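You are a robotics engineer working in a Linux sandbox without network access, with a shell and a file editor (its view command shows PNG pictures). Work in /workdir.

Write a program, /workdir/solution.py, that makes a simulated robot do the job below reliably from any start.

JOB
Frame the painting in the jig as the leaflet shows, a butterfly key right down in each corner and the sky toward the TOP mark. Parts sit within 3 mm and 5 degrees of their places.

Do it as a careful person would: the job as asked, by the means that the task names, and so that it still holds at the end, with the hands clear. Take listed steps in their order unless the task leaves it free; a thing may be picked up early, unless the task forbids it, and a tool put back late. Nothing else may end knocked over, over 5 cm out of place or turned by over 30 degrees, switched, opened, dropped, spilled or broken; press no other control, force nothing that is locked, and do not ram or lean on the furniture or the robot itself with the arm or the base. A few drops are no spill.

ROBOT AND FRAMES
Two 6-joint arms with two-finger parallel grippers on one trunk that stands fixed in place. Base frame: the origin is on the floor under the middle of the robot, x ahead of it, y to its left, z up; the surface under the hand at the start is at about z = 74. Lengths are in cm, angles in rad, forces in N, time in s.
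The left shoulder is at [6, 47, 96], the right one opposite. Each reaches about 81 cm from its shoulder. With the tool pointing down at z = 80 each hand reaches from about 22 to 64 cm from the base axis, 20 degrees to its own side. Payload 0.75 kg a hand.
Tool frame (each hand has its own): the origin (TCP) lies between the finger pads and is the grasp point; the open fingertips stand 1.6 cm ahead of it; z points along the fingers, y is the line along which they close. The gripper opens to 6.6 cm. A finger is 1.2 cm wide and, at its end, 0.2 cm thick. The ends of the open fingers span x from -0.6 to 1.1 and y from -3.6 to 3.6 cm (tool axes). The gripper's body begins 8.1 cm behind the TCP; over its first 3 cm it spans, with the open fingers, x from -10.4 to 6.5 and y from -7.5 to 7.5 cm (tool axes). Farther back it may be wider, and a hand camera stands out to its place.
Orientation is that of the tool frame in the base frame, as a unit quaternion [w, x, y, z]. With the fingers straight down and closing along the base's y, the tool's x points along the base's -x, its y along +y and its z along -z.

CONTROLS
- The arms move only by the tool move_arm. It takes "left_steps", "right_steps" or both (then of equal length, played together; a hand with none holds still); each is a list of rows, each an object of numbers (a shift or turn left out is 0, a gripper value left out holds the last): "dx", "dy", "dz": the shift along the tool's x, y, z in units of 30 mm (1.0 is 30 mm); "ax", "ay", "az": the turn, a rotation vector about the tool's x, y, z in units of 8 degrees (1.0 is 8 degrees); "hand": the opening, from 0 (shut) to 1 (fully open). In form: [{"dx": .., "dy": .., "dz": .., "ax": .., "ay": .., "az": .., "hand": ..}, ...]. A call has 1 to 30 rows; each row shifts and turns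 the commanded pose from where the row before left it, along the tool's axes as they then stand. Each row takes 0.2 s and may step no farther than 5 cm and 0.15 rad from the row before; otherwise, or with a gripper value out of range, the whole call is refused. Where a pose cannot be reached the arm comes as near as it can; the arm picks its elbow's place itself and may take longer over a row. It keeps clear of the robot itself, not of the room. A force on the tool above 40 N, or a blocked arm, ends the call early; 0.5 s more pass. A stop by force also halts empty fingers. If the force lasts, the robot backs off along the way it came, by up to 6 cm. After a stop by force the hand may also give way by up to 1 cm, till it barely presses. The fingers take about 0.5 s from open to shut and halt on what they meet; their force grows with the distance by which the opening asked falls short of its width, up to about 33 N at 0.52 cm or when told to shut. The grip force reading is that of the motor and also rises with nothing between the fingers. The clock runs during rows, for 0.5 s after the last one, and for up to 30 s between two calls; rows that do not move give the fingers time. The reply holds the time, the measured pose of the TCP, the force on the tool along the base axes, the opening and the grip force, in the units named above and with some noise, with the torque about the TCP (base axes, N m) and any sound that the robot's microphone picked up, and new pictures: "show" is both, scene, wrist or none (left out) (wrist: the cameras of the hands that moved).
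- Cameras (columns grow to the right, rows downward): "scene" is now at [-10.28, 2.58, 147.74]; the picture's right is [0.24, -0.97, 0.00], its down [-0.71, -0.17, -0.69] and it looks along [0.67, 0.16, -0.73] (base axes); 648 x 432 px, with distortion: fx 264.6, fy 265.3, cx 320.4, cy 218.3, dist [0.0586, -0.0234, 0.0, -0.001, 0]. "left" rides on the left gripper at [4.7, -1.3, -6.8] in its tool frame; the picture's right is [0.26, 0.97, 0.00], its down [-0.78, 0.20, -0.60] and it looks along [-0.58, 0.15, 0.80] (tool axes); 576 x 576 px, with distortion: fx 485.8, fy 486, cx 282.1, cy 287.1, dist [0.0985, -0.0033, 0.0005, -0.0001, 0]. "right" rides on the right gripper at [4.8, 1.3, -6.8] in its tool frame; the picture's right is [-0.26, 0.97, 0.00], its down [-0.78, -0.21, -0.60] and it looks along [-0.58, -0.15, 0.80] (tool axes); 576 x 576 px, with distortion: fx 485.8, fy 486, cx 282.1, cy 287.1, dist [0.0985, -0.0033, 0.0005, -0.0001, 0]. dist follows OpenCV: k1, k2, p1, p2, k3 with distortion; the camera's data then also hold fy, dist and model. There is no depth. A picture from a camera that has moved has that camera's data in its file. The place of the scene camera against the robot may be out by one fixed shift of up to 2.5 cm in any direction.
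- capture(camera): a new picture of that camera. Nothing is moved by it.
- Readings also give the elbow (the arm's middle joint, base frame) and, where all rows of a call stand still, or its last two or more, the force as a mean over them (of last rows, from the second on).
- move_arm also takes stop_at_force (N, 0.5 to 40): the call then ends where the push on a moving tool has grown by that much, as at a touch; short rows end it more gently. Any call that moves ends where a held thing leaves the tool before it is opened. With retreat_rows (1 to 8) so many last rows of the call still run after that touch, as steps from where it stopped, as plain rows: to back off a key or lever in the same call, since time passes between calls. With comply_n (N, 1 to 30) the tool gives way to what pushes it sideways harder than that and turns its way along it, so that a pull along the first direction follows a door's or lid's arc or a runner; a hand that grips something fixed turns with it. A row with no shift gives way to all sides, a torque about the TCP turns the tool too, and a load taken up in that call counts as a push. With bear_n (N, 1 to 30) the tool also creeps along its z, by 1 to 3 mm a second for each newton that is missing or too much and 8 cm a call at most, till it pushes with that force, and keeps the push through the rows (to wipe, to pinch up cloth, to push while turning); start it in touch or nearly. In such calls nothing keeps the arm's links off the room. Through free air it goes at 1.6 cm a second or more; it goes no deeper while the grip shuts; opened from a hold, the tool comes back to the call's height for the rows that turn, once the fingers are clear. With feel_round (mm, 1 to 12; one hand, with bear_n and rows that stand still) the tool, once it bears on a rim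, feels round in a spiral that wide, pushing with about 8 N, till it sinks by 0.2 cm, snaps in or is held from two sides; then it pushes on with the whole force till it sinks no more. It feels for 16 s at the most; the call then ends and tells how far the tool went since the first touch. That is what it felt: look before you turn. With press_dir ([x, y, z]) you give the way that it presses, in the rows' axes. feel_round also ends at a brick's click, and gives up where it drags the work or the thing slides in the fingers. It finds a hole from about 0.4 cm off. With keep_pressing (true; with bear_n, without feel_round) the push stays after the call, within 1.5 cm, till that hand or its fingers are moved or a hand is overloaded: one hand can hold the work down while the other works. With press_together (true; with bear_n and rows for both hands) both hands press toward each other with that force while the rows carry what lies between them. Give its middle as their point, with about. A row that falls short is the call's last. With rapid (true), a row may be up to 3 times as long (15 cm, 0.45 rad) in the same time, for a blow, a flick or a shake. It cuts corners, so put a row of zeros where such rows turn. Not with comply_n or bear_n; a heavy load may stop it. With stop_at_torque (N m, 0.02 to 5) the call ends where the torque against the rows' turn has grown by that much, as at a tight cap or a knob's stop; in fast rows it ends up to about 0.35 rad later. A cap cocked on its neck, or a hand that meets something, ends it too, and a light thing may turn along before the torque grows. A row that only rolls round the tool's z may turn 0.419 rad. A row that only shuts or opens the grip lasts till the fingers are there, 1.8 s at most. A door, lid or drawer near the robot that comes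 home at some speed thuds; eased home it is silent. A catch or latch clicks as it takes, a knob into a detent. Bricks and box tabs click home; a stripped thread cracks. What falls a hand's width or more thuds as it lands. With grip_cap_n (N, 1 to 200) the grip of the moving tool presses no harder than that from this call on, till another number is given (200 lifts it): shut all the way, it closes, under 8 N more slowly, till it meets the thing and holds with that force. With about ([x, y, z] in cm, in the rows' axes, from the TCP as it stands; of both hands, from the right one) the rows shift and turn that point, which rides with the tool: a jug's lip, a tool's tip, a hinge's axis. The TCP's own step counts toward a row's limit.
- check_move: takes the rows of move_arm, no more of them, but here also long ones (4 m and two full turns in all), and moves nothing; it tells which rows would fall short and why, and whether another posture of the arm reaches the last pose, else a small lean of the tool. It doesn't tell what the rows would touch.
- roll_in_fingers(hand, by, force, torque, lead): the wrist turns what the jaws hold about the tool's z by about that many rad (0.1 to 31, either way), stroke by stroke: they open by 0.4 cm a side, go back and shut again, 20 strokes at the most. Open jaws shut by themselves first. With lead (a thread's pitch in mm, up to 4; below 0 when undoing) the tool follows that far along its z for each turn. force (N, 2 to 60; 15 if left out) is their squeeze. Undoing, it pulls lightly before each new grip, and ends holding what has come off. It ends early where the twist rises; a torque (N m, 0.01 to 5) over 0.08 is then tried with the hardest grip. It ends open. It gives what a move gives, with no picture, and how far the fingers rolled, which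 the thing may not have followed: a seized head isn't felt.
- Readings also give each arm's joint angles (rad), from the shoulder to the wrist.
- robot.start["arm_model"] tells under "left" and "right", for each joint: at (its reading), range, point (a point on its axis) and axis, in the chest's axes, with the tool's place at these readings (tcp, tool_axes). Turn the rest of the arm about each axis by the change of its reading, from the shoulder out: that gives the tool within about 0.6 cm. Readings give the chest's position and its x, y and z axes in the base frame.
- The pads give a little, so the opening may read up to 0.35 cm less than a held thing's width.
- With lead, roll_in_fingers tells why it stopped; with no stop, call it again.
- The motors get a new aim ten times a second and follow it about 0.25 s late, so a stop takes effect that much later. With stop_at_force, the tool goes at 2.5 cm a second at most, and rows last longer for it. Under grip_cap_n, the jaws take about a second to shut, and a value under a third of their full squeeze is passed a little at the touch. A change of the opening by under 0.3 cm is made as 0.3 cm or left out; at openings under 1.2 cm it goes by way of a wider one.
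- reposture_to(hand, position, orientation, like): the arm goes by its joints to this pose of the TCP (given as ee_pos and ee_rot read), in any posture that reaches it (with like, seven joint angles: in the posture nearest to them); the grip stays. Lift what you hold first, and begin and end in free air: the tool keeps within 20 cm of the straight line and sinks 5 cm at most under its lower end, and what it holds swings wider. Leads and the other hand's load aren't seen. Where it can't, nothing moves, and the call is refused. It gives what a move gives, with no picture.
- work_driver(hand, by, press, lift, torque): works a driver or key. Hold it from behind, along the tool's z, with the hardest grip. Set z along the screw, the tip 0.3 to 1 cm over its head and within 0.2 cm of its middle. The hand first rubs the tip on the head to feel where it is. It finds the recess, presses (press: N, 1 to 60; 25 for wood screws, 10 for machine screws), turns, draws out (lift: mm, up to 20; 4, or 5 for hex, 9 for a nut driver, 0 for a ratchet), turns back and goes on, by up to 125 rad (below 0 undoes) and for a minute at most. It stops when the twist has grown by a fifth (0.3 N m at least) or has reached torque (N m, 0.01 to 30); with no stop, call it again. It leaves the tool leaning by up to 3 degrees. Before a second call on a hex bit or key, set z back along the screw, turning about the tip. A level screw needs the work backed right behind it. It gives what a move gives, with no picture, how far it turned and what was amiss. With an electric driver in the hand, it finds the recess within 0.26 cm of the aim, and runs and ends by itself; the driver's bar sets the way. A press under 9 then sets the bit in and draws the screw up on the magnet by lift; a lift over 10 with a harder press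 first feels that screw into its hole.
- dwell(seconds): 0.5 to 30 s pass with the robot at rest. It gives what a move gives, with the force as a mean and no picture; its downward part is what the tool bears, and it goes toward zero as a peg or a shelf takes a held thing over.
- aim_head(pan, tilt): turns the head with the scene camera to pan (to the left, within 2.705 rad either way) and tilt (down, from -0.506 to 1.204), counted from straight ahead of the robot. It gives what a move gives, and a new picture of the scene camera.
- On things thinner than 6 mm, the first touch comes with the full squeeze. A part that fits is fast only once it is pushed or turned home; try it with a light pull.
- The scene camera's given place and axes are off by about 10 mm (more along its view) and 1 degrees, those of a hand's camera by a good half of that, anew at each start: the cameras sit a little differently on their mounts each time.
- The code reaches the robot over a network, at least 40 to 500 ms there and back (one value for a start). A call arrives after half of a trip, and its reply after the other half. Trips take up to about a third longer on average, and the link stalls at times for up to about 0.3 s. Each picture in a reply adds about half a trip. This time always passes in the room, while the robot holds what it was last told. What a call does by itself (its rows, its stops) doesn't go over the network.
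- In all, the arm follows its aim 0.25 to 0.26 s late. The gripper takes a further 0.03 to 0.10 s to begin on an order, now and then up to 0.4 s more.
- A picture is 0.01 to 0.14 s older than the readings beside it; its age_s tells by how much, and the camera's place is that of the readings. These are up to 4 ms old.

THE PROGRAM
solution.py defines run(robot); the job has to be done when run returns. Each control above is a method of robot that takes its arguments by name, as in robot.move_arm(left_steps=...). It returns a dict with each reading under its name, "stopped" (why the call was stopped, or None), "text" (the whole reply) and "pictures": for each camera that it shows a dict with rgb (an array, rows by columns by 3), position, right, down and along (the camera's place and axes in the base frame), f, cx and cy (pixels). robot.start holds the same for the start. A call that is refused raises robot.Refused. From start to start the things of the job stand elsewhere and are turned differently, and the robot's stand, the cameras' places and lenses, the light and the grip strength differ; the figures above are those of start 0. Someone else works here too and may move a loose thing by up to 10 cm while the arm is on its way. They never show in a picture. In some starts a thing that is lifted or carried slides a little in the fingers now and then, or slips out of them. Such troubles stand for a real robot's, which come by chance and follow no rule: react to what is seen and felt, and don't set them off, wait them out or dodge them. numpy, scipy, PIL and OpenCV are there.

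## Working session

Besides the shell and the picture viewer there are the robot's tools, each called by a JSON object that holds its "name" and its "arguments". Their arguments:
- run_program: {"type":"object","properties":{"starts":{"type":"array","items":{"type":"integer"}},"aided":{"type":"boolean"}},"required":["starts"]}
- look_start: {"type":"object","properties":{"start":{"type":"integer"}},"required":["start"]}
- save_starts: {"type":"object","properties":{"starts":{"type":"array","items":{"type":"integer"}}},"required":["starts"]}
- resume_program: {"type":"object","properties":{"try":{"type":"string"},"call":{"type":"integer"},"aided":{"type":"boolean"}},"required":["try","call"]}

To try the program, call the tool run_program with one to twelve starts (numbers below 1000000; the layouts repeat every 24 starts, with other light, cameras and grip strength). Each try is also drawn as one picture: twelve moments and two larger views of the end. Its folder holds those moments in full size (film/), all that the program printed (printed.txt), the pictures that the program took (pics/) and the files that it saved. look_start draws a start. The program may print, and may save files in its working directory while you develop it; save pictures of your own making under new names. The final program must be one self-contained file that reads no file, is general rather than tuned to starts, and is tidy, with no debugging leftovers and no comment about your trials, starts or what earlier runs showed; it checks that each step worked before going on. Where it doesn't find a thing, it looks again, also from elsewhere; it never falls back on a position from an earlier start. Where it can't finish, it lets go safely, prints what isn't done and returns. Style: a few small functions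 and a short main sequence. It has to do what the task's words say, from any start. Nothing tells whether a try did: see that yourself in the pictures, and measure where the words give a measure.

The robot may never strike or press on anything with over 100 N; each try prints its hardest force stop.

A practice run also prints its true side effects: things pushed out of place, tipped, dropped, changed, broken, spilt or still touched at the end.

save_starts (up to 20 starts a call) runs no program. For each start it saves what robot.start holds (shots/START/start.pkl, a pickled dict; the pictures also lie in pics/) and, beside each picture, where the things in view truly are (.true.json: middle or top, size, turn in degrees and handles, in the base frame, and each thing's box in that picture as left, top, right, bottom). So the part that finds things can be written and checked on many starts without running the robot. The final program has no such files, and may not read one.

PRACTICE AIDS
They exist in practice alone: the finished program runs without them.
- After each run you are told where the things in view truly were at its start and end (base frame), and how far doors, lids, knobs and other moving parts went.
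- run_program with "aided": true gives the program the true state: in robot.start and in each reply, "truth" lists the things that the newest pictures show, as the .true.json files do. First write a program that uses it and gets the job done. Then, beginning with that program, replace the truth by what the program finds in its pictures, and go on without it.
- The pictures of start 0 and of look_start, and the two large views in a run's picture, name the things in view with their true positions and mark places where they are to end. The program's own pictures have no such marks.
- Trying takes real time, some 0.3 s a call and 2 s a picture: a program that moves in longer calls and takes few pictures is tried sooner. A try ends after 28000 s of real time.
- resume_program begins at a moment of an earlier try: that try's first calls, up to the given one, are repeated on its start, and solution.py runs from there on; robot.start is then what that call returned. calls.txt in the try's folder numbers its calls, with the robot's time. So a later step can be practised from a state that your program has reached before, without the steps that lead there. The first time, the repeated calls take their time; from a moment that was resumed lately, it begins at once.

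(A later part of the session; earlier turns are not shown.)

```bash
cd /workdir; ls; ls src dev runs; wc -l src/*.py; cat src/a_geometry.py src/b_shapes.py
```

```text
dev
pics
runs
shots
solution.py
src
start0
dev:
base.py
build.py
cam.py
crop.py
fing.py
fing2.py
jig.pkl
jigs.pkl
kin.py
lib.py
m.png
m2.png
meas.py
montage.py
rail.pkl
t_bare.py
t_cls.py
t_col.py
t_fine.py
t_fine2.py
t_fine3.py
t_fine4.py
t_gap.py
t_ident.py
t_ident2.py
t_jig.py
t_kin.py
t_mount.py
t_obst.py
t_plan.py
t_spot.py
t_spot2.py
t_step.py
t_top.py
views.pkl
x_debug.py
x_fine.py
x_ident.py

runs:
002_start1
004_start0
005_start12
006_start12
006_start36
007_start1
007_start2
007_start3
008_start12
009_start12
010_start12
011_start12
012_start12
013_start12

src:
a_geometry.py
b_shapes.py
c_vision.py
d_kinematics.py
e_finding.py
f_arm.py
g_maps.py
h_bench.py
i_plan.py
j_search.py
k_skills.py
z_main.py
   76 src/a_geometry.py
  149 src/b_shapes.py
  215 src/c_vision.py
   66 src/d_kinematics.py
   90 src/e_finding.py
  206 src/f_arm.py
   70 src/g_maps.py
  157 src/h_bench.py
  214 src/i_plan.py
  143 src/j_search.py
  189 src/k_skills.py
   43 src/z_main.py
 1618 total
"""Frame a two-panel painting in a jig: four mitred rails, four butterfly keys, two panels.

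Lengths are in cm and angles in rad. A pose is a 4 x 4 matrix in the base frame.
"""
import itertools
from collections import namedtuple

import cv2
import numpy as np
from numpy.linalg import inv, norm
from scipy.spatial import ConvexHull
from scipy.spatial.transform import Rotation

DEG = np.pi / 180
TABLE = 74.0
RANDOM = np.random.default_rng(1)


# ---------------------------------------------------------------- poses

def shift(x=0.0, y=0.0, z=0.0):
    pose = np.eye(4)
    pose[:3, 3] = x, y, z
    return pose


def turn(axis, angle):
    """Pose (or stack of poses) turned about axis 0, 1 or 2."""
    angle = np.asarray(angle, float)
    pose = np.broadcast_to(np.eye(4), angle.shape + (4, 4)).copy()
    i, j = (axis + 1) % 3, (axis + 2) % 3
    pose[..., i, i] = pose[..., j, j] = np.cos(angle)
    pose[..., j, i], pose[..., i, j] = np.sin(angle), -np.sin(angle)
    return pose


def planar(x, y, z, yaw):
    return shift(x, y, z) @ turn(2, yaw)


def yaw_of(pose):
    return np.arctan2(pose[1, 0], pose[0, 0])


def wrap(angle, period=2 * np.pi):
    return (angle + period / 2) % period - period / 2


def carry(pose, points):
    """Points taken from a pose's frame into its parent's."""
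    return np.asarray(points, float) @ pose[:3, :3].T + pose[:3, 3]


def screw(twist, centre=np.zeros(3)):
    """The motion that shifts `centre` by twist[:3] and turns about it by twist[3:]."""
    pose = np.eye(4)
    pose[:3, :3] = Rotation.from_rotvec(twist[3:]).as_matrix()
    pose[:3, 3] = twist[:3] + centre - pose[:3, :3] @ centre
    return pose


def between(start, end):
    """Shift and rotation vector, in the base axes, from one pose to another."""
    rotation = Rotation.from_matrix(end[:3, :3] @ start[:3, :3].T)
    return np.r_[end[:3, 3] - start[:3, 3], rotation.as_rotvec()]


def wobble(pose, shifts, turns):
    """Twists about the base origin: typical shifts along, and turns about, a pose's axes."""
    axes = pose[:3, :3].T
    moves = np.c_[axes * np.reshape(shifts, (-1, 1)), np.zeros((3, 3))]
    spins = axes * np.reshape(turns, (-1, 1))
    modes = np.r_[moves, np.c_[np.cross(pose[:3, 3], spins), spins]]
    return modes[norm(modes, axis=1) > 0]


# ---------------------------------------------------------------- shapes

class Shape:
    """Visible edges, sampled every millimetre, and the convex solids that hide them."""

    def __init__(self, edges, solids):
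        points, tangents = [], []
        for a, b in edges:
            n = max(2, int(norm(b - a) / 0.1))
            points.append(a + np.outer((np.arange(n) + 0.5) / n, b - a))
            tangents.append(np.tile((b - a) / norm(b - a), (n, 1)))
        self.points, self.tangents = np.concatenate(points), np.concatenate(tangents)
        self.solids = solids
        self.planes = [np.unique(ConvexHull(s).equations.round(5), axis=0) for s in solids]
        self.radius = norm(np.concatenate(solids), axis=1).max()

    def hides(self, eye, points):
        """Which points lie behind the shape as seen from the eye (all in the shape's frame)."""
        hidden = np.zeros(len(points), bool)
        for planes in self.planes:
            a = planes[:, :3] @ eye + planes[:, 3] + 0.02
            b = points @ planes[:, :3].T + planes[:, 3] + 0.02
            t = a / np.where(a == b, 1e-9, a - b)
            enter = np.where(a > 0, np.where(b <= 0, t, 1), 0).max(1)
            leave = np.where((a <= 0) & (b > 0), t, 1).min(1)
            hidden |= enter < leave
        return hidden

    def gap(self, points):
        """Rough signed distance of points from the shape."""
        return np.min([(points @ p[:, :3].T + p[:, 3]).max(-1) for p in self.planes], axis=0)


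Body = namedtuple("Body", "shape pose")


def level(outline, z):
    return np.array([(x, y, z) for x, y in outline], float)


def prism(outline, low, high):
    return np.r_[level(outline, low), level(outline, high)]


def ring(corners):
    return list(zip(corners, np.roll(corners, -1, axis=0)))


def oblong(x0, x1, y0, y1):
    return [(x0, y0), (x1, y0), (x1, y1), (x0, y1)]


def box_edges(outline, low, high):
    foot, top = level(outline, low), level(outline, high)
    return ring(foot) + ring(top) + list(zip(foot, top))


HALF = 9.05
RAIL_TOP, RAIL_FACE, LEDGE_TOP, RAIL_WIDTH = 1.8, 3.0, 0.8, 4.3
SOCKET_FLOOR, SOCKET_FROM_TIP = 0.6, 2.1
KEY_HEIGHT, PANEL_HEIGHT, PLATE, BLOCK_TOP = 1.6, 2.0, 1.2, 0.8


def rail_shape():
    """Origin under the middle of the outer face; x along the rail, y toward its ledge."""
    tip = np.array([HALF, 0.0])
    along, into = np.array([-1, 1]) / np.sqrt(2), np.array([-1, -1]) / np.sqrt(2)
    socket = [tip + along * (SOCKET_FROM_TIP + s) + into * d
              for s, d in ((-0.41, 0), (-0.70, 1.135), (0.70, 1.135), (0.41, 0))]
    end = [tip, *socket, np.array([HALF - RAIL_FACE, RAIL_FACE])]
    knee = np.array([HALF - RAIL_WIDTH, RAIL_WIDTH])
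    flip = np.array([-1, 1])
    foot = [tip, knee, knee * flip, tip * flip]
    ledge = level([end[-1], knee, knee * flip, end[-1] * flip], LEDGE_TOP)
    edges = ring(level(end + [p * flip for p in end[::-1]], RAIL_TOP - 0.015))
    edges += ring(level(foot, 0)) + ring(ledge)[:3]
    solids = [prism(foot, 0, SOCKET_FLOOR),
              prism([end[-1], knee, knee * flip, end[-1] * flip], 0, LEDGE_TOP),
              prism([socket[2], socket[3], end[-1], end[-1] * flip, socket[3] * flip,
                     socket[2] * flip], 0, RAIL_TOP),
              prism([(socket[1][0], 0), socket[1], socket[2], socket[2] * flip,
                     socket[1] * flip, (-socket[1][0], 0)], 0, RAIL_TOP),
              prism(oblong(-6, 6, 0, RAIL_FACE), 0, RAIL_TOP)]
    for side in (1, flip):
        edges += [prism([tip * side], 0, RAIL_TOP), prism([knee * side], 0, LEDGE_TOP)]
        solids.append(prism(np.array([tip, socket[0], socket[1], (socket[1][0], 0)]) * side,
                            0, RAIL_TOP))
        pin = np.array([3.0, 3.65]) * side
        around = np.array([(np.cos(a), np.sin(a)) for a in np.arange(8) * np.pi / 4])
        edges += ring(level(pin + 0.16 * around, 1.38))
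        solids.append(np.r_[prism(pin + 0.3 * around, 0.7, 1.2), level(pin + 0.15 * around, 1.38)])
    return Shape(edges, solids)


def key_shape():
    """Origin under the waist; x from end to end. The foot is chamfered."""
    def bow(inset, z):
        half, waist = 1.085 - inset, 0.36 - 1.03 * inset
        wing = waist + 0.266 * half
        return level([(half, wing), (0, waist), (-half, wing),
                      (-half, -wing), (0, -waist), (half, -wing)], z)
    sole, low, top = bow(0.16, 0), bow(0, 0.31), bow(0, KEY_HEIGHT - 0.01)
    edges = ring(sole) + ring(low) + ring(top)
    edges += [pair for i in (0, 2, 3, 5) for pair in ((sole[i], low[i]), (low[i], top[i]))]
    return Shape(edges, [np.r_[sole[i], low[i], top[i]] for i in ([0, 1, 4, 5], [1, 2, 3, 4])])


def panel_shape():
    """Origin under the middle; x toward the sky."""
    outline = oblong(-5.95, 5.95, -2.925, 2.925)
    return Shape(box_edges(outline, 0, PANEL_HEIGHT), [prism(outline, 0, PANEL_HEIGHT)])


def jig_shape():
    """Origin on the plate in the middle of the frame; x toward the TOP mark."""
    plate = oblong(-11.1, 12.9, -11.1, 11.1)
    edges = ring(level(plate, 0)) + ring(level(plate, -PLATE))
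    edges += ring(level(oblong(11.0, 12.4, -2.19, 2.19), 0))
    solids = [prism(plate, -PLATE, 0)]
    section = [(9.12, 0), (9.12, 0.5), (9.34, BLOCK_TOP), (10.54, BLOCK_TOP), (10.54, 0)]
    for quarter, side in itertools.product(range(4), (1, -1)):
        a, b = (carry(turn(2, quarter * np.pi / 2), [(x, side * y, z) for x, z in section])
                for y in (4.58, 8.58))
        edges += ring(a) + ring(b) + list(zip(a, b))
        solids.append(np.r_[a, b])
    return Shape(edges, solids)


TIP = np.array([0.37, 0.0, 1.6])


def finger_shape():
    """The finger on the tool's +y side when shut, in the tool frame."""
    near, far, back = (0.87, 0, 1.61), (-0.13, 0, 1.59), (0.87, 0.152, 1.61)
    roots = [(1.855, 0.527, -3.475), (-1.925, 0.492, -3.54), (1.9, 2.404, -3.475), (-1.925, 2.4, -3.54)]
    edges = np.array([(near, far), (near, back), (near, roots[0]), (far, roots[1]),
                      (back, roots[2]), ((0.244, 0.178, -0.153), (0.898, 0.527, -3.49))])
    blade = [near, far, back, (-0.13, 0.152, 1.59), *roots]
    heel = [*roots, *((x, y, z) for x, z in ((3.6, -4.85), (3.6, -5.8), (-2.2, -5.8)) for y in (0.55, 2.9))]
    return Shape(edges, [np.array(blade), np.array(heel)])


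RAIL, KEY, PANEL, JIG, FINGER = rail_shape(), key_shape(), panel_shape(), jig_shape(), finger_shape()


def fingers(tool, gap):
    return [Body(FINGER, tool @ np.diag([1, side, 1, 1]) @ shift(y=gap / 2)) for side in (1, -1)]
```

```bash
cd /workdir; cat src/c_vision.py src/d_kinematics.py src/e_finding.py
```

```text
# ---------------------------------------------------------------- matching shapes to pictures

Fit = namedtuple("Fit", "motion score count weight")
BINS = 8


class Picture:
    """A picture with its camera's pose (x right, y down, z ahead) and lens."""

    def __init__(self, data):
        self.rgb = np.asarray(data["rgb"])
        self.pose = shift(*data["position"])
        self.pose[:3, :3] = Rotation.from_matrix(
            np.array([data["right"], data["down"], data["along"]]).T).as_matrix()
        self.focal = np.array([data["f"], data.get("fy", data["f"])])
        self.middle = np.array([data["cx"], data["cy"]])
        self.dist = np.array(data.get("dist", np.zeros(5)), float)
        self.size = np.array(self.rgb.shape[1::-1])
        self.smooth = cv2.GaussianBlur(self.rgb.astype(np.float32), (0, 0), 0.8)
        self.tone = cv2.GaussianBlur(16 * np.sqrt(self.rgb.astype(np.float32)), (0, 0), 0.8)
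        self.clear = np.ones(self.rgb.shape[:2], bool)
        self.maps = {}

    def project(self, points):
        local = (np.asarray(points, float) - self.pose[:3, 3]) @ self.pose[:3, :3]
        x, y = np.moveaxis(local[..., :2] / np.maximum(local[..., 2:], 0.2), -1, 0)
        k1, k2, p1, p2, k3 = self.dist
        r = np.minimum(x * x + y * y, 2.5)
        gain = 1 + r * (k1 + r * (k2 + r * k3))
        bent = [x * gain + 2 * p1 * x * y + p2 * (r + 2 * x * x),
                y * gain + 2 * p2 * x * y + p1 * (r + 2 * y * y)]
        return np.stack(bent, -1) * self.focal + self.middle

    def on_plane(self, pixels, z):
        """Where the rays of these pixels meet the level plane at height z."""
        flat = (np.reshape(pixels, (-1, 1, 2)) - self.middle) / self.focal
        rays = np.c_[cv2.undistortPoints(flat, np.eye(3), self.dist)[:, 0], np.ones(len(flat))]
        rays = rays @ self.pose[:3, :3].T
        return self.pose[:3, 3] + rays * (z - self.pose[2, 3]) / np.minimum(rays[:, 2:], -1e-3)

    def shows(self, pixels, border=4, mask=True):
        inside = ((pixels >= border) & (pixels < self.size - border)).all(-1)
        u, v = np.moveaxis(np.clip(pixels, 0, self.size - 1).round().astype(int), -1, 0)
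        return inside & (self.clear & mask)[v, u]

    def silhouette(self, bodies, grow=0):
        mask = np.zeros(self.clear.shape, np.uint8)
        for body in bodies:
            for solid in body.shape.solids:
                pixels = np.clip(self.project(carry(body.pose, solid)), -4000, 4000)
                cv2.fillConvexPoly(mask, cv2.convexHull(pixels.round().astype(np.int32)), 1)
        return cv2.dilate(mask, np.ones((2 * grow + 1,) * 2, np.uint8)) > 0

    def edge_map(self, scale):
        """Edge strength (0 to 1) for each direction of the normal, in cells of `scale` pixels."""
        if scale not in self.maps and scale == 1:
            gx, gy = (cv2.Sobel(self.tone, cv2.CV_32F, *d, scale=0.25) for d in ((1, 0), (0, 1)))
            xx, xy, yy = (cv2.GaussianBlur((a * b).sum(2), (0, 0), 0.8)
                          for a, b in ((gx, gx), (gx, gy), (gy, gy)))
            double = np.arange(BINS, dtype=np.float32)[:, None, None] * (2 * np.pi / BINS)
            ridge = np.hypot(xx - yy, 2 * xy) + 1e-6
            facing = np.maximum((np.cos(double) * (xx - yy) + np.sin(double) * 2 * xy) / ridge, 0)
            self.maps[1] = facing ** 2 * (self.clear * ridge / (ridge + 250)).astype(np.float32)
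        elif scale not in self.maps:
            self.maps[scale] = np.array([
                cv2.GaussianBlur(cv2.dilate(layer, np.ones((scale, scale), np.uint8))
                                 [scale // 2::scale, scale // 2::scale], (0, 0), 0.7)
                for layer in self.edge_map(1)])
        return self.maps[scale]


class Outline:
    """The edge points of some bodies that one picture can show, evenly spread over it."""

    def __init__(self, picture, bodies, screens, motion):
        self.picture = picture
        bodies = [Body(b.shape, motion @ b.pose) for b in bodies]
        points = np.concatenate([carry(b.pose, b.shape.points) for b in bodies])
        tangents = np.concatenate([b.shape.tangents @ b.pose[:3, :3].T for b in bodies])
        pixels = picture.project(points)
        run = picture.project(points + 0.01 * tangents) - pixels
        length = norm(run, axis=1) + 1e-9
        keep = (np.diff(np.cumsum(length * 10) // 4, prepend=0) > 0) & picture.shows(pixels)
        for body in bodies + list(screens):
            back = inv(body.pose)
            keep[keep] = ~body.shape.hides(carry(back, picture.pose[:3, 3]), carry(back, points[keep]))
        self.points = carry(inv(motion), points[keep])
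        self.normals = (run / length[:, None])[keep] @ np.array([[0, -1], [1, 0]])

    def linearise(self, motion, modes):
        """Pixels after the motion, and how each mode (a twist) moves them."""
        points = carry(motion, self.points)
        pixels = self.picture.project(points)
        moved = points[:, None] + 1e-3 * (modes[:, :3] + np.cross(modes[:, 3:], points[:, None]))
        return pixels, (self.picture.project(moved) - pixels[:, None]) * 1e3

    def edges(self, pixels, window):
        """Offset along each normal to the best edge within the window, and its strength."""
        steps = np.arange(-window - 1, window + 1.01, 0.5)
        side = self.normals @ np.array([[0, 1], [-1, 0]])
        grid = pixels[:, None] + steps[:, None] * self.normals[:, None]
        profile = sum(cv2.remap(self.picture.tone, (grid + k * side[:, None]).astype(np.float32), None,
                                cv2.INTER_LINEAR) for k in (-2, -1, 0, 1, 2)) / 5
        slope = norm(profile[:, 2:] - profile[:, :-2], axis=2)
        before, here, after = slope[:, :-2], slope[:, 1:-1], slope[:, 2:]
        steps = steps[2:-2]
        peak = (here >= before) & (here >= after) & self.picture.shows(grid[:, 2:-2], 1)
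        strength = peak * here ** 2 / (here ** 2 + 25)
        best = np.arange(len(pixels)), (strength * here ** 0.3 * np.exp(-(steps / window) ** 2)).argmax(1)
        bend = np.minimum(before[best] - 2 * here[best] + after[best], -1e-6)
        return steps[best[1]] + np.clip(0.25 * (before[best] - after[best]) / bend, -0.3, 0.3), strength[best]


def coarse_guesses(outlines, modes, centre, spread):
    """The few most promising mixes of the modes round `centre`, by a search from coarse to fine."""
    parts = []
    motion = screw_of(centre, modes, outlines)
    for outline in outlines:
        few = slice(None, None, 1 + len(outline.points) * len(outlines) // 260)
        pixels, moves = outline.linearise(motion, modes)
        normals = outline.normals[few]
        bins = np.round(np.arctan2(normals[:, 1], normals[:, 0]) * BINS / np.pi).astype(int) % BINS
        parts.append((outline.picture, pixels[few], moves[few], normals, bins))
    across = np.concatenate([np.einsum("nkd,nd->nk", p[2], p[3]) for p in parts])
    firmness = across.T @ across / len(across)

    def scatter(shape, pixels):
        """Random mixes that move the edges by about so many pixels, and no more than the modes allow."""
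        root = np.linalg.cholesky(inv(np.eye(len(modes)) + firmness / pixels ** 2))
        return RANDOM.normal(size=(*shape, len(modes))) @ root.T

    def merit(mixes, scale):
        total = 0
        for picture, pixels, moves, _, bins in parts:
            layers = picture.edge_map(scale)
            cells = ((pixels + np.tensordot(mixes - centre, moves, (1, 1)) + 0.5) / scale).astype(int)
            u, v = np.moveaxis(np.clip(cells, 0, np.array(layers.shape[:0:-1]) - 1), -1, 0)
            total = total + (layers[bins, v, u] * ((u == cells[..., 0]) & (v == cells[..., 1]))).sum(1)
        return total / len(across) - 0.003 * (mixes ** 2).sum(1)

    reach = min(np.sqrt(np.trace(firmness)), 2 * spread)
    scales = [s for s in (8, 4, 2) if s < reach / 2.5] + [1]
    mixes = centre + 1.2 * scatter([int(np.clip(200 * reach, 400, 5000))], spread)
    mixes[0] = centre
    mixes = mixes[np.argsort(-merit(mixes, scales[0]))[:32]]
    for scale in np.repeat(scales, 3):
        tries = mixes[:, None] + scatter((len(mixes), 24), 0.6 * scale) * 0.8
        tries[:, 0] = mixes
        merits = merit(tries.reshape(-1, len(modes)), scale).reshape(len(mixes), -1)
        mixes = tries[np.arange(len(mixes)), merits.argmax(1)]
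        mixes = mixes[np.argsort(-merits.max(1))[:max(8, int(len(mixes) * 0.9))]]
    distinct = [mixes[0]]
    for mix in mixes:
        if min(np.std(across @ (mix - other)) for other in distinct) > 1.2:
            distinct.append(mix)
    return distinct[:3]


def polish(outlines, modes, mix, windows):
    """Robust least squares on the distances to the nearest edges."""
    for window in windows:
        motion = screw_of(mix, modes, outlines)
        slopes, offsets, strengths = [], [], []
        for outline in outlines:
            pixels, moves = outline.linearise(motion, np.eye(6))
            offset, strength = outline.edges(pixels, window)
            slopes.append(np.einsum("nkd,nd->nk", moves, outline.normals))
            offsets.append(offset)
            strengths.append(strength)
        slopes, offsets, strengths = map(np.concatenate, (slopes, offsets, strengths))
        across, step = slopes @ modes.T, np.zeros(len(mix))
        for _ in range(4):
            miss = offsets - across @ step
            weights = strengths / (1 + (miss / (0.3 * window)) ** 2) ** 2
            step = np.linalg.solve(across.T @ (across * weights[:, None]) + np.eye(len(mix)),
                                   across.T @ (weights * offsets) - mix)
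        mix = mix + step
    score = np.mean(strengths * np.exp(-(miss / 1.0) ** 2))
    return mix, score, slopes.T @ (slopes * weights[:, None])


def screw_of(mix, modes, outlines):
    twist = mix @ modes
    centre = np.concatenate([o.points for o in outlines]).mean(0)
    return screw(np.r_[twist[:3] + np.cross(twist[3:], centre), twist[3:]], centre)


def align(jobs, modes):
    """The rigid motion that lays bodies onto their edges in pictures.

    jobs: (picture, bodies to match, bodies that may hide them) for each picture.
    modes: twists of one standard deviation each, along which the motion is sought.
    """
    def outlines_after(motion):
        found = [Outline(*job, motion) for job in jobs]
        return [o for o in found if len(o.points) >= 8]

    best, best_merit = Fit(np.eye(4), 0.0, 0, np.zeros((6, 6))), -np.inf
    best_mix = np.zeros(len(modes))
    for spread in (1000, 10, 3):
        outlines = outlines_after(best.motion)
        if not outlines:
            break
        guesses = coarse_guesses(outlines, modes, best_mix, spread)
        guesses.append(polish(outlines, modes, guesses[0], (14, 12, 9, 6, 4) if spread > 3 else (5, 4))[0])
        for mix in guesses:
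            seen = outlines_after(screw_of(mix, modes, outlines))
            if seen:
                mix, score, weight = polish(seen, modes, mix, (3, 3, 2, 2, 1.5))
                if score - 0.003 * mix @ mix > best_merit:
                    best_merit, best_mix = score - 0.003 * mix @ mix, mix
                    best = Fit(screw_of(mix, modes, seen), score, sum(len(o.points) for o in seen), weight)
    return best


# ---------------------------------------------------------------- kinematics

UPPER_ARM, UPPER_ARM_OFFSET, FOREARM, HAND = 30.0, 5.955, 30.0, 19.98
LOWEST = np.array([-3.03, -1.8, 0.33, -3.03, 0.15, -3.035])
HIGHEST = np.array([3.03, 1.215, 3.08, 3.03, 2.18, 3.035])
MASSES = ((1, 0.8, (2, 0, 20.6)), (2, 0.32, (0, 0, 10.5)), (3, 0.41, (0, 0, -4.9)),
          (4, 0.115, (0, 0, 4.7)), (5, 0.84, (-1, 0, 11)))


def links(sign, q):
    """Poses of the six joints and of the tool; sign is 1 for the left arm, -1 for the right."""
    q = np.moveaxis(q, -1, 0)
    steps = [shift(6, 47 * sign, 96) @ turn(2, -sign * q[0]), turn(1, q[1]),
             shift(UPPER_ARM_OFFSET, 0, UPPER_ARM) @ turn(1, q[2]),
             shift(z=FOREARM) @ turn(2, -sign * q[3]), turn(1, q[4]),
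             turn(2, -sign * q[5]), shift(z=HAND)]
    return list(itertools.accumulate(steps, np.matmul))


def forward(sign, q):
    return links(sign, q)[-1]


def jacobian(sign, q, point=np.zeros(3)):
    """Shift of a point of the tool and turn of the tool, in the base axes, for each joint's turn."""
    *joints, tool = links(sign, q)
    axes = np.array([j[:3, 1] if i in (1, 2, 4) else -sign * j[:3, 2] for i, j in enumerate(joints)])
    levers = carry(tool, point) - np.array([j[:3, 3] for j in joints])
    return np.c_[np.cross(axes, levers), axes].T


def weight_torques(sign, q):
    """Torque of the arm's own weight on each joint, in N m."""
    *joints, tool = links(sign, q)
    torques = np.zeros(6)
    for link, mass, centre in MASSES:
        lift = jacobian(sign, q, carry(inv(tool) @ joints[link], centre))[2]
        torques[:link + 1] -= 0.0981 * mass * lift[:link + 1]
    return torques


def inverse(sign, tool):
    """Joint angles for a tool pose or a stack of them; not finite where it is out of reach."""
    wrist = tool[..., :3, 3] - HAND * tool[..., :3, 2] - [6, 47 * sign, 96]
    x, y, z = np.moveaxis(wrist, -1, 0)
    upper, offset = np.hypot(UPPER_ARM, UPPER_ARM_OFFSET), np.arctan2(UPPER_ARM_OFFSET, UPPER_ARM)
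    cosine = ((wrist ** 2).sum(-1) - upper ** 2 - FOREARM ** 2) / (2 * upper * FOREARM)
    bend = np.arccos(np.where(np.abs(cosine) <= 1, cosine, np.nan))
    lean = np.arctan2(np.hypot(x, y), z) - np.arctan2(FOREARM * np.sin(bend), upper + FOREARM * cosine)
    heading = np.arctan2(y, x)
    rest = turn(1, -lean - bend) @ turn(2, -heading) @ tool
    return np.stack([-sign * heading, lean - offset, bend + offset,
                     -sign * np.arctan2(rest[..., 1, 2], rest[..., 0, 2]),
                     np.arccos(np.clip(rest[..., 2, 2], -1, 1)),
                     -sign * np.arctan2(rest[..., 2, 1], -rest[..., 2, 0])], -1)


def within_limits(q, margin=0.0):
    return ((q >= LOWEST + margin) & (q <= HIGHEST - margin)).all(-1)


def pointing(heading, tilt):
    """Tool turned so that its camera looks toward `heading`, the fingers tilted that way."""
    return turn(2, heading) @ turn(1, np.pi - np.asarray(tilt))


# ---------------------------------------------------------------- finding things by their colours

# Colour as a multiple of the table's grey, and how far its log brightness and hue may stray.
COLOURS = {"walnut": ((0.6, 0.465, 0.4), 0.7, 0.25), "wood": ((1.4, 1.28, 1.05), 0.3, 0.22),
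           "barn": ((1.33, 0.6, 0.6), 0.5, 0.45), "spruce": ((0.52, 0.74, 0.56), 0.55, 0.24),
           "lawn": ((1.08, 1.2, 0.7), 0.4, 0.25), "sky": ((1.14, 1.28, 1.4), 0.3, 0.15)}
Kind = namedtuple("Kind", "name shape height cell turns patches")


def panel_kind(motif):
    return Kind(motif + " panel", PANEL, PANEL_HEIGHT, 0.4, 24, [
        (motif, 0.55, oblong(-3, 1.5, -1.8, 1.8)), ("lawn", 0.25, oblong(-5.7, -3.8, -2.7, 2.7)),
        ("sky", 0.2, oblong(3.8, 5.7, -2.7, 2.7))])


JIGS = Kind("jig", JIG, 0, 0.6, 48, [
    ("wood", 2.5, oblong(-11.1, 12.9, -11.1, 11.1)), ("wood", -1.9, oblong(-13.1, 14.9, -13.1, 13.1))])
RAILS = Kind("rail", RAIL, 1.3, 0.35, 36, [
    ("walnut", 1.8, [(-8.9, 0), (8.9, 0), (4.8, 4.1), (-4.8, 4.1)]),
    ("walnut", -1.5, [(-10.9, -0.9), (10.9, -0.9), (5.1, 5.0), (-5.1, 5.0)]),
    ("table", 0.5, oblong(-11, 11, -2.5, 6.5)), ("table", -0.3, oblong(-6, 6, 0.5, 3.5))])
KEYS = Kind("key", KEY, 1.3, 0.2, 1, [
    ("wood", 0.7, oblong(-0.4, 0.4, -0.4, 0.4)), ("wood", -1.2, oblong(-2.6, 2.6, -2.6, 2.6)),
    ("table", 0.7, oblong(-3, 3, -3, 3)), ("table", -0.7, oblong(-0.7, 0.7, -0.7, 0.7))])
BARNS, SPRUCES = panel_kind("barn"), panel_kind("spruce")


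def against_table(picture):
    """Log colour of each pixel over the table's, which is taken from the plain grey pixels round it."""
    colour = np.log(picture.smooth + 1)
    small = cv2.resize(colour, None, fx=0.25, fy=0.25, interpolation=cv2.INTER_AREA)
    light = small.mean(-1)
    pixels = np.stack(np.indices(light.shape)[::-1], -1) * 4 + 1.5
    x, y, _ = picture.on_plane(pixels, TABLE).T.reshape(3, *light.shape)
    plain = (small.std(-1) < 0.085) & (light > np.log(70)) & (norm(np.gradient(light), axis=0) < 0.035)
    plain &= picture.shows(pixels, 0) & (np.abs(x - 50) < 25) & (np.abs(y - 5) < 50)
    grey = np.median(small[plain], axis=0) if plain.sum() > 30 else np.full(3, np.log(150), np.float32)
    small -= grey
    plain &= (np.abs(small.mean(-1)) < 0.25) & (small.std(-1) < 0.035)
    weight = cv2.GaussianBlur(plain.astype(np.float32), (0, 0), 7)[..., None] + 0.005
    drift = cv2.GaussianBlur(small * plain[..., None], (0, 0), 7) / weight
    return colour - grey - cv2.resize(drift, colour.shape[1::-1])


def likeness(colours, name):
    """How well (0 to 1) log colours against the table's match a named colour."""
    def match(off, brightness, hue):
        light = off.mean(-1)
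        miss = (light / brightness) ** 2 + ((off - light[..., None]) ** 2).sum(-1) / hue ** 2
        return (1 / (1 + miss ** 2)).astype(np.float32)

    table = match(colours, np.where(colours.mean(-1) > 0, 0.14, 0.7), 0.1)
    if name == "table":
        return table
    ratio, brightness, hue = COLOURS[name]
    return (1 - table) * match(colours - np.log(ratio), brightness, hue)


def spot(picture, kind, area, extent, known=(), floor=TABLE, most=6):
    """Likely poses of a kind of thing in an area (x0, x1, y0, y1), as (score, pose), best first.

    What lies outside the table's extent, or behind known bodies, counts neither way.
    """
    half = int(max(norm(outline, axis=1).max() for *_, outline in kind.patches) / kind.cell) + 1
    xs, ys = (np.arange(low - half * kind.cell, high + half * kind.cell, kind.cell)
              for low, high in (area[:2], area[2:]))
    grid = np.stack(np.broadcast_arrays(xs[None], ys[:, None], floor + kind.height), -1)
    pixels = picture.project(grid)
    valid = (picture.shows(pixels, 1, ~picture.silhouette(known, 1)) & lookup(extent, grid)).astype(np.float32)
    colours = cv2.remap(against_table(picture), pixels.astype(np.float32), None, cv2.INTER_LINEAR)
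    maps = {colour: valid * likeness(colours, colour) for colour, *_ in kind.patches}
    yaws = np.arange(kind.turns) * 2 * np.pi / kind.turns
    scores = np.zeros((kind.turns, len(ys) - 2 * half, len(xs) - 2 * half), np.float32)
    for i, yaw in enumerate(yaws):
        for n, (colour, weight, outline) in enumerate(kind.patches):
            corners = carry(turn(2, yaw), level(outline, 0))[:, :2] / kind.cell + half
            patch = cv2.fillConvexPoly(np.zeros((2 * half + 1,) * 2, np.float32),
                                       (corners * 16).round().astype(np.int32), 1, shift=4)
            seen, total = (cv2.matchTemplate(m, patch / patch.sum(), cv2.TM_CCORR)
                           for m in (valid, maps[colour]))
            scores[i] += weight * total / np.maximum(seen, 0.6) - (n == 0) * (seen < 0.4)
    found, best = [], scores.max(0)
    for _ in range(most):
        v, u = np.unravel_index(best.argmax(), best.shape)
        pose = planar(xs[u + half], ys[v + half], floor, yaws[scores[:, v, u].argmax()])
        found.append((best[v, u], pose))
        best[kind.shape.gap(carry(inv(pose), grid[half:-half, half:-half])) < 1.8] = -9
    return found
```

```bash
cd /workdir; cat src/f_arm.py src/g_maps.py
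```

```text
# ---------------------------------------------------------------- the arms

OPEN = 6.6
DROOP = np.array([0, 2.3, 2.7, 8, 7, 0]) * 1e-3       # rad that a joint gives for each N m of weight
STICK = np.array([3, 10.5, 8, 3.8, 2.8, 6.3]) * 1e-3  # rad by which friction holds a joint back
STIFFNESS = np.array([43, 265, 227, 10, 37, 10])      # N m for each rad
USUAL_WEIGHT = np.array([0, 8.5, 4, 0, 0, 0])
# What the readings miss, by its usual size: each joint's zero, its give under weight, the shoulder's
# place, the tool's place on the wrist, and a part for each joint that passes with the posture.
ZERO, GIVE, SHOULDER, WRIST, PASSING = slice(6), slice(6, 12), slice(12, 15), slice(15, 21), slice(21, 27)
ERRORS = np.r_[np.full(6, 1.6 * DEG), np.array([0, 0.15, 0.4, 1, 1, 0]) * DEG, 2.5, 2.5, 0.3,
               np.full(3, 0.15), np.full(3, 0.3 * DEG), np.array([0.08, 0.08, 0.1, 0.2, 0.2, 0.2]) * DEG]


class Trouble(Exception):
    """A step did not work out."""


class Arm:
    """One arm with its camera. It learns from pictures where its tool truly is."""

    def __init__(self, robot, side):
        self.robot, self.side, self.sign = robot, side, 1 if side == "left" else -1
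        self.error, self.doubt = np.zeros(len(ERRORS)), np.diag(ERRORS ** 2)
        self.q = np.delete(robot.start[side + "_joint angles"], 2)
        self.read(robot.start)
        self.aim = self.q - DROOP * weight_torques(self.sign, self.q)
        self.heading = np.zeros(6)
        self.mount = inv(forward(self.sign, self.q)) @ Picture(robot.start["pictures"][side]).pose
        self.held = self.grip = None

    def read(self, reply):
        q = np.delete(reply[self.side + "_joint angles"], 2)
        keep = np.ones(len(ERRORS))
        keep[PASSING] = np.exp(-norm(q - self.q) / 0.4 - 0.03)
        self.error = self.error * keep
        self.doubt = self.doubt * np.outer(keep, keep) + np.diag((1 - keep ** 2) * ERRORS ** 2)
        self.q, self.gap = q, reply[self.side + "_finger_gap"]
        self.force = np.array(reply[self.side + "_contact_force"])

    # ---- where the tool truly is

    def tool(self, q=None, error=None):
        q, e = self.q if q is None else q, self.error if error is None else error
        q = q + e[ZERO] + e[PASSING] + e[GIVE] * (weight_torques(self.sign, q) - USUAL_WEIGHT)
        return shift(*e[SHOULDER]) @ forward(self.sign, q) @ screw(e[WRIST])

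    def rough_tools(self, q):
        e = self.error
        return shift(*e[SHOULDER]) @ forward(self.sign, q + e[ZERO]) @ screw(e[WRIST])

    def rough_joints(self, tools):
        e = self.error
        return inverse(self.sign, shift(*-e[SHOULDER]) @ tools @ inv(screw(e[WRIST]))) - e[ZERO]

    def joints(self, tool):
        """The readings at which the tool truly has a pose."""
        q = self.rough_joints(tool) - self.error[PASSING]
        if np.isfinite(q).all():
            q = q - self.error[GIVE] * (weight_torques(self.sign, q) - USUAL_WEIGHT)
        if not within_limits(q):
            raise Trouble(f"the {self.side} hand cannot reach there")
        return q

    def sensitivity(self):
        """The tool's twist about the base origin for each of the errors."""
        tool = self.tool()
        steps = [twist_of(tool, self.tool(error=self.error + 1e-5 * e)) for e in np.eye(len(ERRORS))]
        return np.array(steps).T * 1e5

    def modes(self):
        """Twists by which the tool may be off."""
        slopes, floor = self.sensitivity(), wobble(self.tool(), 0.05, 0.2 * DEG)
        return np.linalg.cholesky(2 * slopes @ self.doubt @ slopes.T + floor.T @ floor).T

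    def learn(self, fit, loose=np.zeros((0, 6))):
        """Take in a fit to this hand's picture. Along the loose modes the things may be off, not the hand."""
        weight = fit.weight / (1 + fit.count / 25)
        pull = loose @ weight
        weight = weight - pull.T @ np.linalg.solve(pull @ loose.T + np.eye(len(loose)), pull)
        slopes, tool = self.sensitivity(), self.tool()
        gain = self.doubt @ slopes.T @ np.linalg.solve(
            np.eye(6) + weight @ slopes @ self.doubt @ slopes.T, weight)
        self.error = self.error + gain @ twist_of(tool, inv(fit.motion) @ tool)
        self.doubt = self.doubt - gain @ slopes @ self.doubt
        self.doubt = (self.doubt + self.doubt.T) / 2

    # ---- moving

    def send(self, aims, gap=None, show="none"):
        """Command these joint angles, one a row."""
        poses = forward(self.sign, np.array([self.aim, *aims]))
        rows = []
        for step in inv(poses[:-1]) @ poses[1:]:
            values = np.r_[step[:3, 3] / 3, Rotation.from_matrix(step[:3, :3]).as_rotvec() / (8 * DEG)]
            rows.append(dict(zip(("dx", "dy", "dz", "ax", "ay", "az"), values.tolist())))
        if gap is not None:
            rows[0]["hand"] = float(np.clip(gap / OPEN, 0, 1))
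        for first in range(0, len(rows), 30):
            try:
                reply = self.robot.move_arm(**{self.side + "_steps": rows[first:first + 30]}, show=show)
            except self.robot.Refused as refusal:
                raise Trouble(f"a move was refused: {refusal}") from None
            self.read(reply)
            self.aim = aims[first:first + 30][-1]
            if reply["stopped"] or "short by" in reply["text"]:
                self.regain()
                raise Trouble(f"the {self.side} arm was stopped: {reply['stopped'] or 'out of reach'}")
        return reply

    def regain(self):
        """Make the commanded pose known again, where the arm stands."""
        self.aim, self.heading = self.q - DROOP * weight_torques(self.sign, self.q), np.zeros(6)
        pose = forward(self.sign, self.aim)
        try:
            self.read(self.robot.reposture_to(
                hand=self.side, position=pose[:3, 3].tolist(), like=np.insert(self.aim, 2, 0).tolist(),
                orientation=np.roll(Rotation.from_matrix(pose[:3, :3]).as_quat(), 1).tolist()))
        except self.robot.Refused:
            pass

    def follow(self, waypoints, stride=4.0, gap=None):
        """Go through joint readings in rows of `stride` cm, leading each joint by its droop and friction."""
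        aims, last = [self.aim], self.q
        for q in waypoints:
            self.heading = np.where(np.abs(q - last) > 0.002, np.sign(q - last), self.heading)
            lead = self.heading * STICK - DROOP * weight_torques(self.sign, q)
            aims += spaced(self.sign, aims[-1], last + lead, 4.0)
            aims += spaced(self.sign, aims[-1], q + lead, stride)
            last = q
        self.send(aims[1:] + aims[-1:], gap)

    def settle(self, q, within=0.06, tries=5):
        """Close the last gap to these readings, joint by joint."""
        for _ in range(tries):
            slopes, miss = jacobian(self.sign, q, TIP), q - self.q
            if norm(slopes[:3] @ miss) < within and norm(slopes[3:] @ miss) < 8 * within * DEG:
                break
            way = np.sign(miss) * (np.abs(miss) > 0.001)
            slack = way * STICK - (self.aim - self.q + DROOP * weight_torques(self.sign, self.q))
            step = np.abs(way) * miss + np.where(way == self.heading, 0, 0.75 * slack * np.abs(way))
            self.heading = np.where(way == 0, self.heading, way)
            aims = spaced(self.sign, self.aim, self.aim + step, 1.0)
            self.send(aims + aims[-1:])

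    def slide(self, tool, stride=1.0, within=0.06, gap=None):
        """Take the tool in a straight line to a pose."""
        start = self.tool()
        twist = between(start, tool)
        count = 1 + int(norm(twist[:3]) / 2)
        path = [self.joints(screw(twist * (i + 1) / count, start[:3, 3]) @ start) for i in range(count)]
        if norm(twist[:3]) > 0.25 or gap is not None:
            self.follow(path, stride, gap)
        self.settle(path[-1], within)

    def bear(self, tool, point, force):
        """Go to a pose and press down there with a point of the tool, by aiming beyond it."""
        q = self.joints(tool)
        self.follow([q], 0.3)
        rest, push = self.aim, -0.01 * force * jacobian(self.sign, q, point)[2] / STIFFNESS
        self.send([rest + share * push for share in (0.2, 0.4, 0.6, 0.8, 1, 1, 1)])
        self.send([rest + share * push for share in (0.6, 0.2, 0, 0)])

    def fingers_to(self, gap):
        self.send([self.aim] * 4, gap)

    def look(self):
        """A picture from this hand, with its fingers masked out."""
        picture = Picture(self.send([self.aim], show="wrist")["pictures"][self.side])
        return self.place_camera(picture)

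    def place_camera(self, picture):
        tool = self.tool()
        picture.pose = tool @ self.mount
        picture.clear = ~picture.silhouette(fingers(tool, self.gap), 5)
        return picture

    def find_mount(self):
        """Measure how the camera sits on the gripper, from the fingers that it shows."""
        for gaps in ((3.5, OPEN), (2.5, 5, OPEN), (4.2, OPEN)):
            jobs = []
            for gap in gaps:
                self.fingers_to(gap)
                picture = self.look()
                picture.pose, picture.clear[:] = self.mount, True
                jobs.append((picture, fingers(np.eye(4), self.gap), []))
            fit = align(jobs, wobble(self.mount, 0.55, 0.5 * DEG))
            if fit.score > 0.6:
                break
        self.mount = inv(fit.motion) @ self.mount


def twist_of(start, end):
    """The twist about the base origin that takes one pose to another near it."""
    step = between(start, end)
    return np.r_[step[:3] - np.cross(step[3:], start[:3, 3]), step[3:]]


def spaced(sign, start, end, stride):
    """Joint angles from start (left out) to end, close enough to each other for one row."""
    poses = forward(sign, start + np.outer(np.linspace(0, 1, 21), end - start))
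    turns = Rotation.from_matrix(poses[:-1, :3, :3].transpose(0, 2, 1) @ poses[1:, :3, :3]).magnitude()
    count = 1 + int(20 * max(norm(np.diff(poses[:, :3, 3], axis=0), axis=1).max() / stride, turns.max() / 0.135))
    return list(start + np.outer(np.arange(1, count + 1) / count, end - start))


# ---------------------------------------------------------------- maps of the bench

CELL = 0.25
CORNER = np.array([0.0, -70.0])
GRID = np.stack(np.meshgrid(np.arange(0, 100, CELL), np.arange(-70, 70, CELL)), -1)
WORKTOP = (20, 86, -54, 56)


def disc(radius):
    return cv2.getStructuringElement(cv2.MORPH_ELLIPSE, (2 * int(round(radius)) + 1,) * 2)


def over_grid(picture, mask, z):
    """A mask of pixels, read at each point of the grid at some height."""
    pixels = picture.project(np.dstack([GRID, np.full(GRID.shape[:2], z)]))
    return cv2.remap(mask.astype(np.uint8), pixels.astype(np.float32), None, cv2.INTER_NEAREST)


def large_patches(mask, least):
    _, labels, stats, _ = cv2.connectedComponentsWithStats(mask.astype(np.uint8), connectivity=4)
    return np.isin(labels, 1 + np.flatnonzero(stats[1:, 4] > least))


def bare_table(picture):
    """Mask of the pixels of the scene picture that show the table, with the shaded gaps between slats."""
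    colours = against_table(picture)
    grey = cv2.morphologyEx((likeness(colours, "table") > 0.62).astype(np.uint8), cv2.MORPH_OPEN, disc(1))
    timber = ((colours[..., 0] - colours[..., 2] > 0.35) & (colours[..., 0] > 0)).astype(np.uint8)
    return large_patches(grey | cv2.morphologyEx(timber, cv2.MORPH_BLACKHAT, disc(5)), 1000)


def table_extent(picture):
    bare = over_grid(picture, bare_table(picture), TABLE) * (GRID[..., 0] > 22)
    box = cv2.minAreaRect(cv2.findNonZero(large_patches(bare, 0.03 * bare.sum()).astype(np.uint8)))
    return cv2.fillConvexPoly(np.zeros_like(bare), cv2.boxPoints(box).round().astype(np.int32), 1) > 0


def obstacle_heights(picture, extent, known):
    """Heights of whatever else stands on the table.

    A thing is taken to reach as high as the picture shows no table behind the line up from its foot.
    """
    other = (~bare_table(picture) & ~picture.silhouette(known, 4)).astype(np.uint8)
    other = large_patches(cv2.morphologyEx(other, cv2.MORPH_OPEN, disc(2)), 170)
    standing = cv2.erode(extent.astype(np.uint8), disc(2 / CELL))
    heights = np.zeros(extent.shape, np.float32)
    for z in np.arange(0, 28, 0.7):
        standing &= over_grid(picture, other, TABLE + z)
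        heights += 0.7 * standing
    heights = cv2.morphologyEx(heights, cv2.MORPH_OPEN, disc(2))
    heights[GRID[..., 0] < 22] = 4
    heights[norm(np.abs(GRID) - [6, 47], axis=-1) < 13] = 22
    return TABLE + cv2.dilate(heights, disc(1 / CELL))


def lookup(table, points):
    u, v = np.moveaxis(np.nan_to_num((points[..., :2] - CORNER) / CELL).round().astype(int), -1, 0)
    return table[np.clip(v, 0, table.shape[0] - 1), np.clip(u, 0, table.shape[1] - 1)]


def raised(heights, bodies, margin):
    """A height map with some bodies added, each grown sideways by the margin."""
    layer = np.zeros_like(heights)
    solids = [carry(body.pose, solid) for body in bodies for solid in body.shape.solids]
    for solid in sorted(solids, key=lambda s: s[:, 2].max()):
        corners = ((solid[:, :2] - CORNER) / CELL * 16).round().astype(np.int32)
        cv2.fillConvexPoly(layer, cv2.convexHull(corners), solid[:, 2].max(), shift=4)
    return np.maximum(heights, cv2.dilate(layer, disc(margin / CELL)))
```

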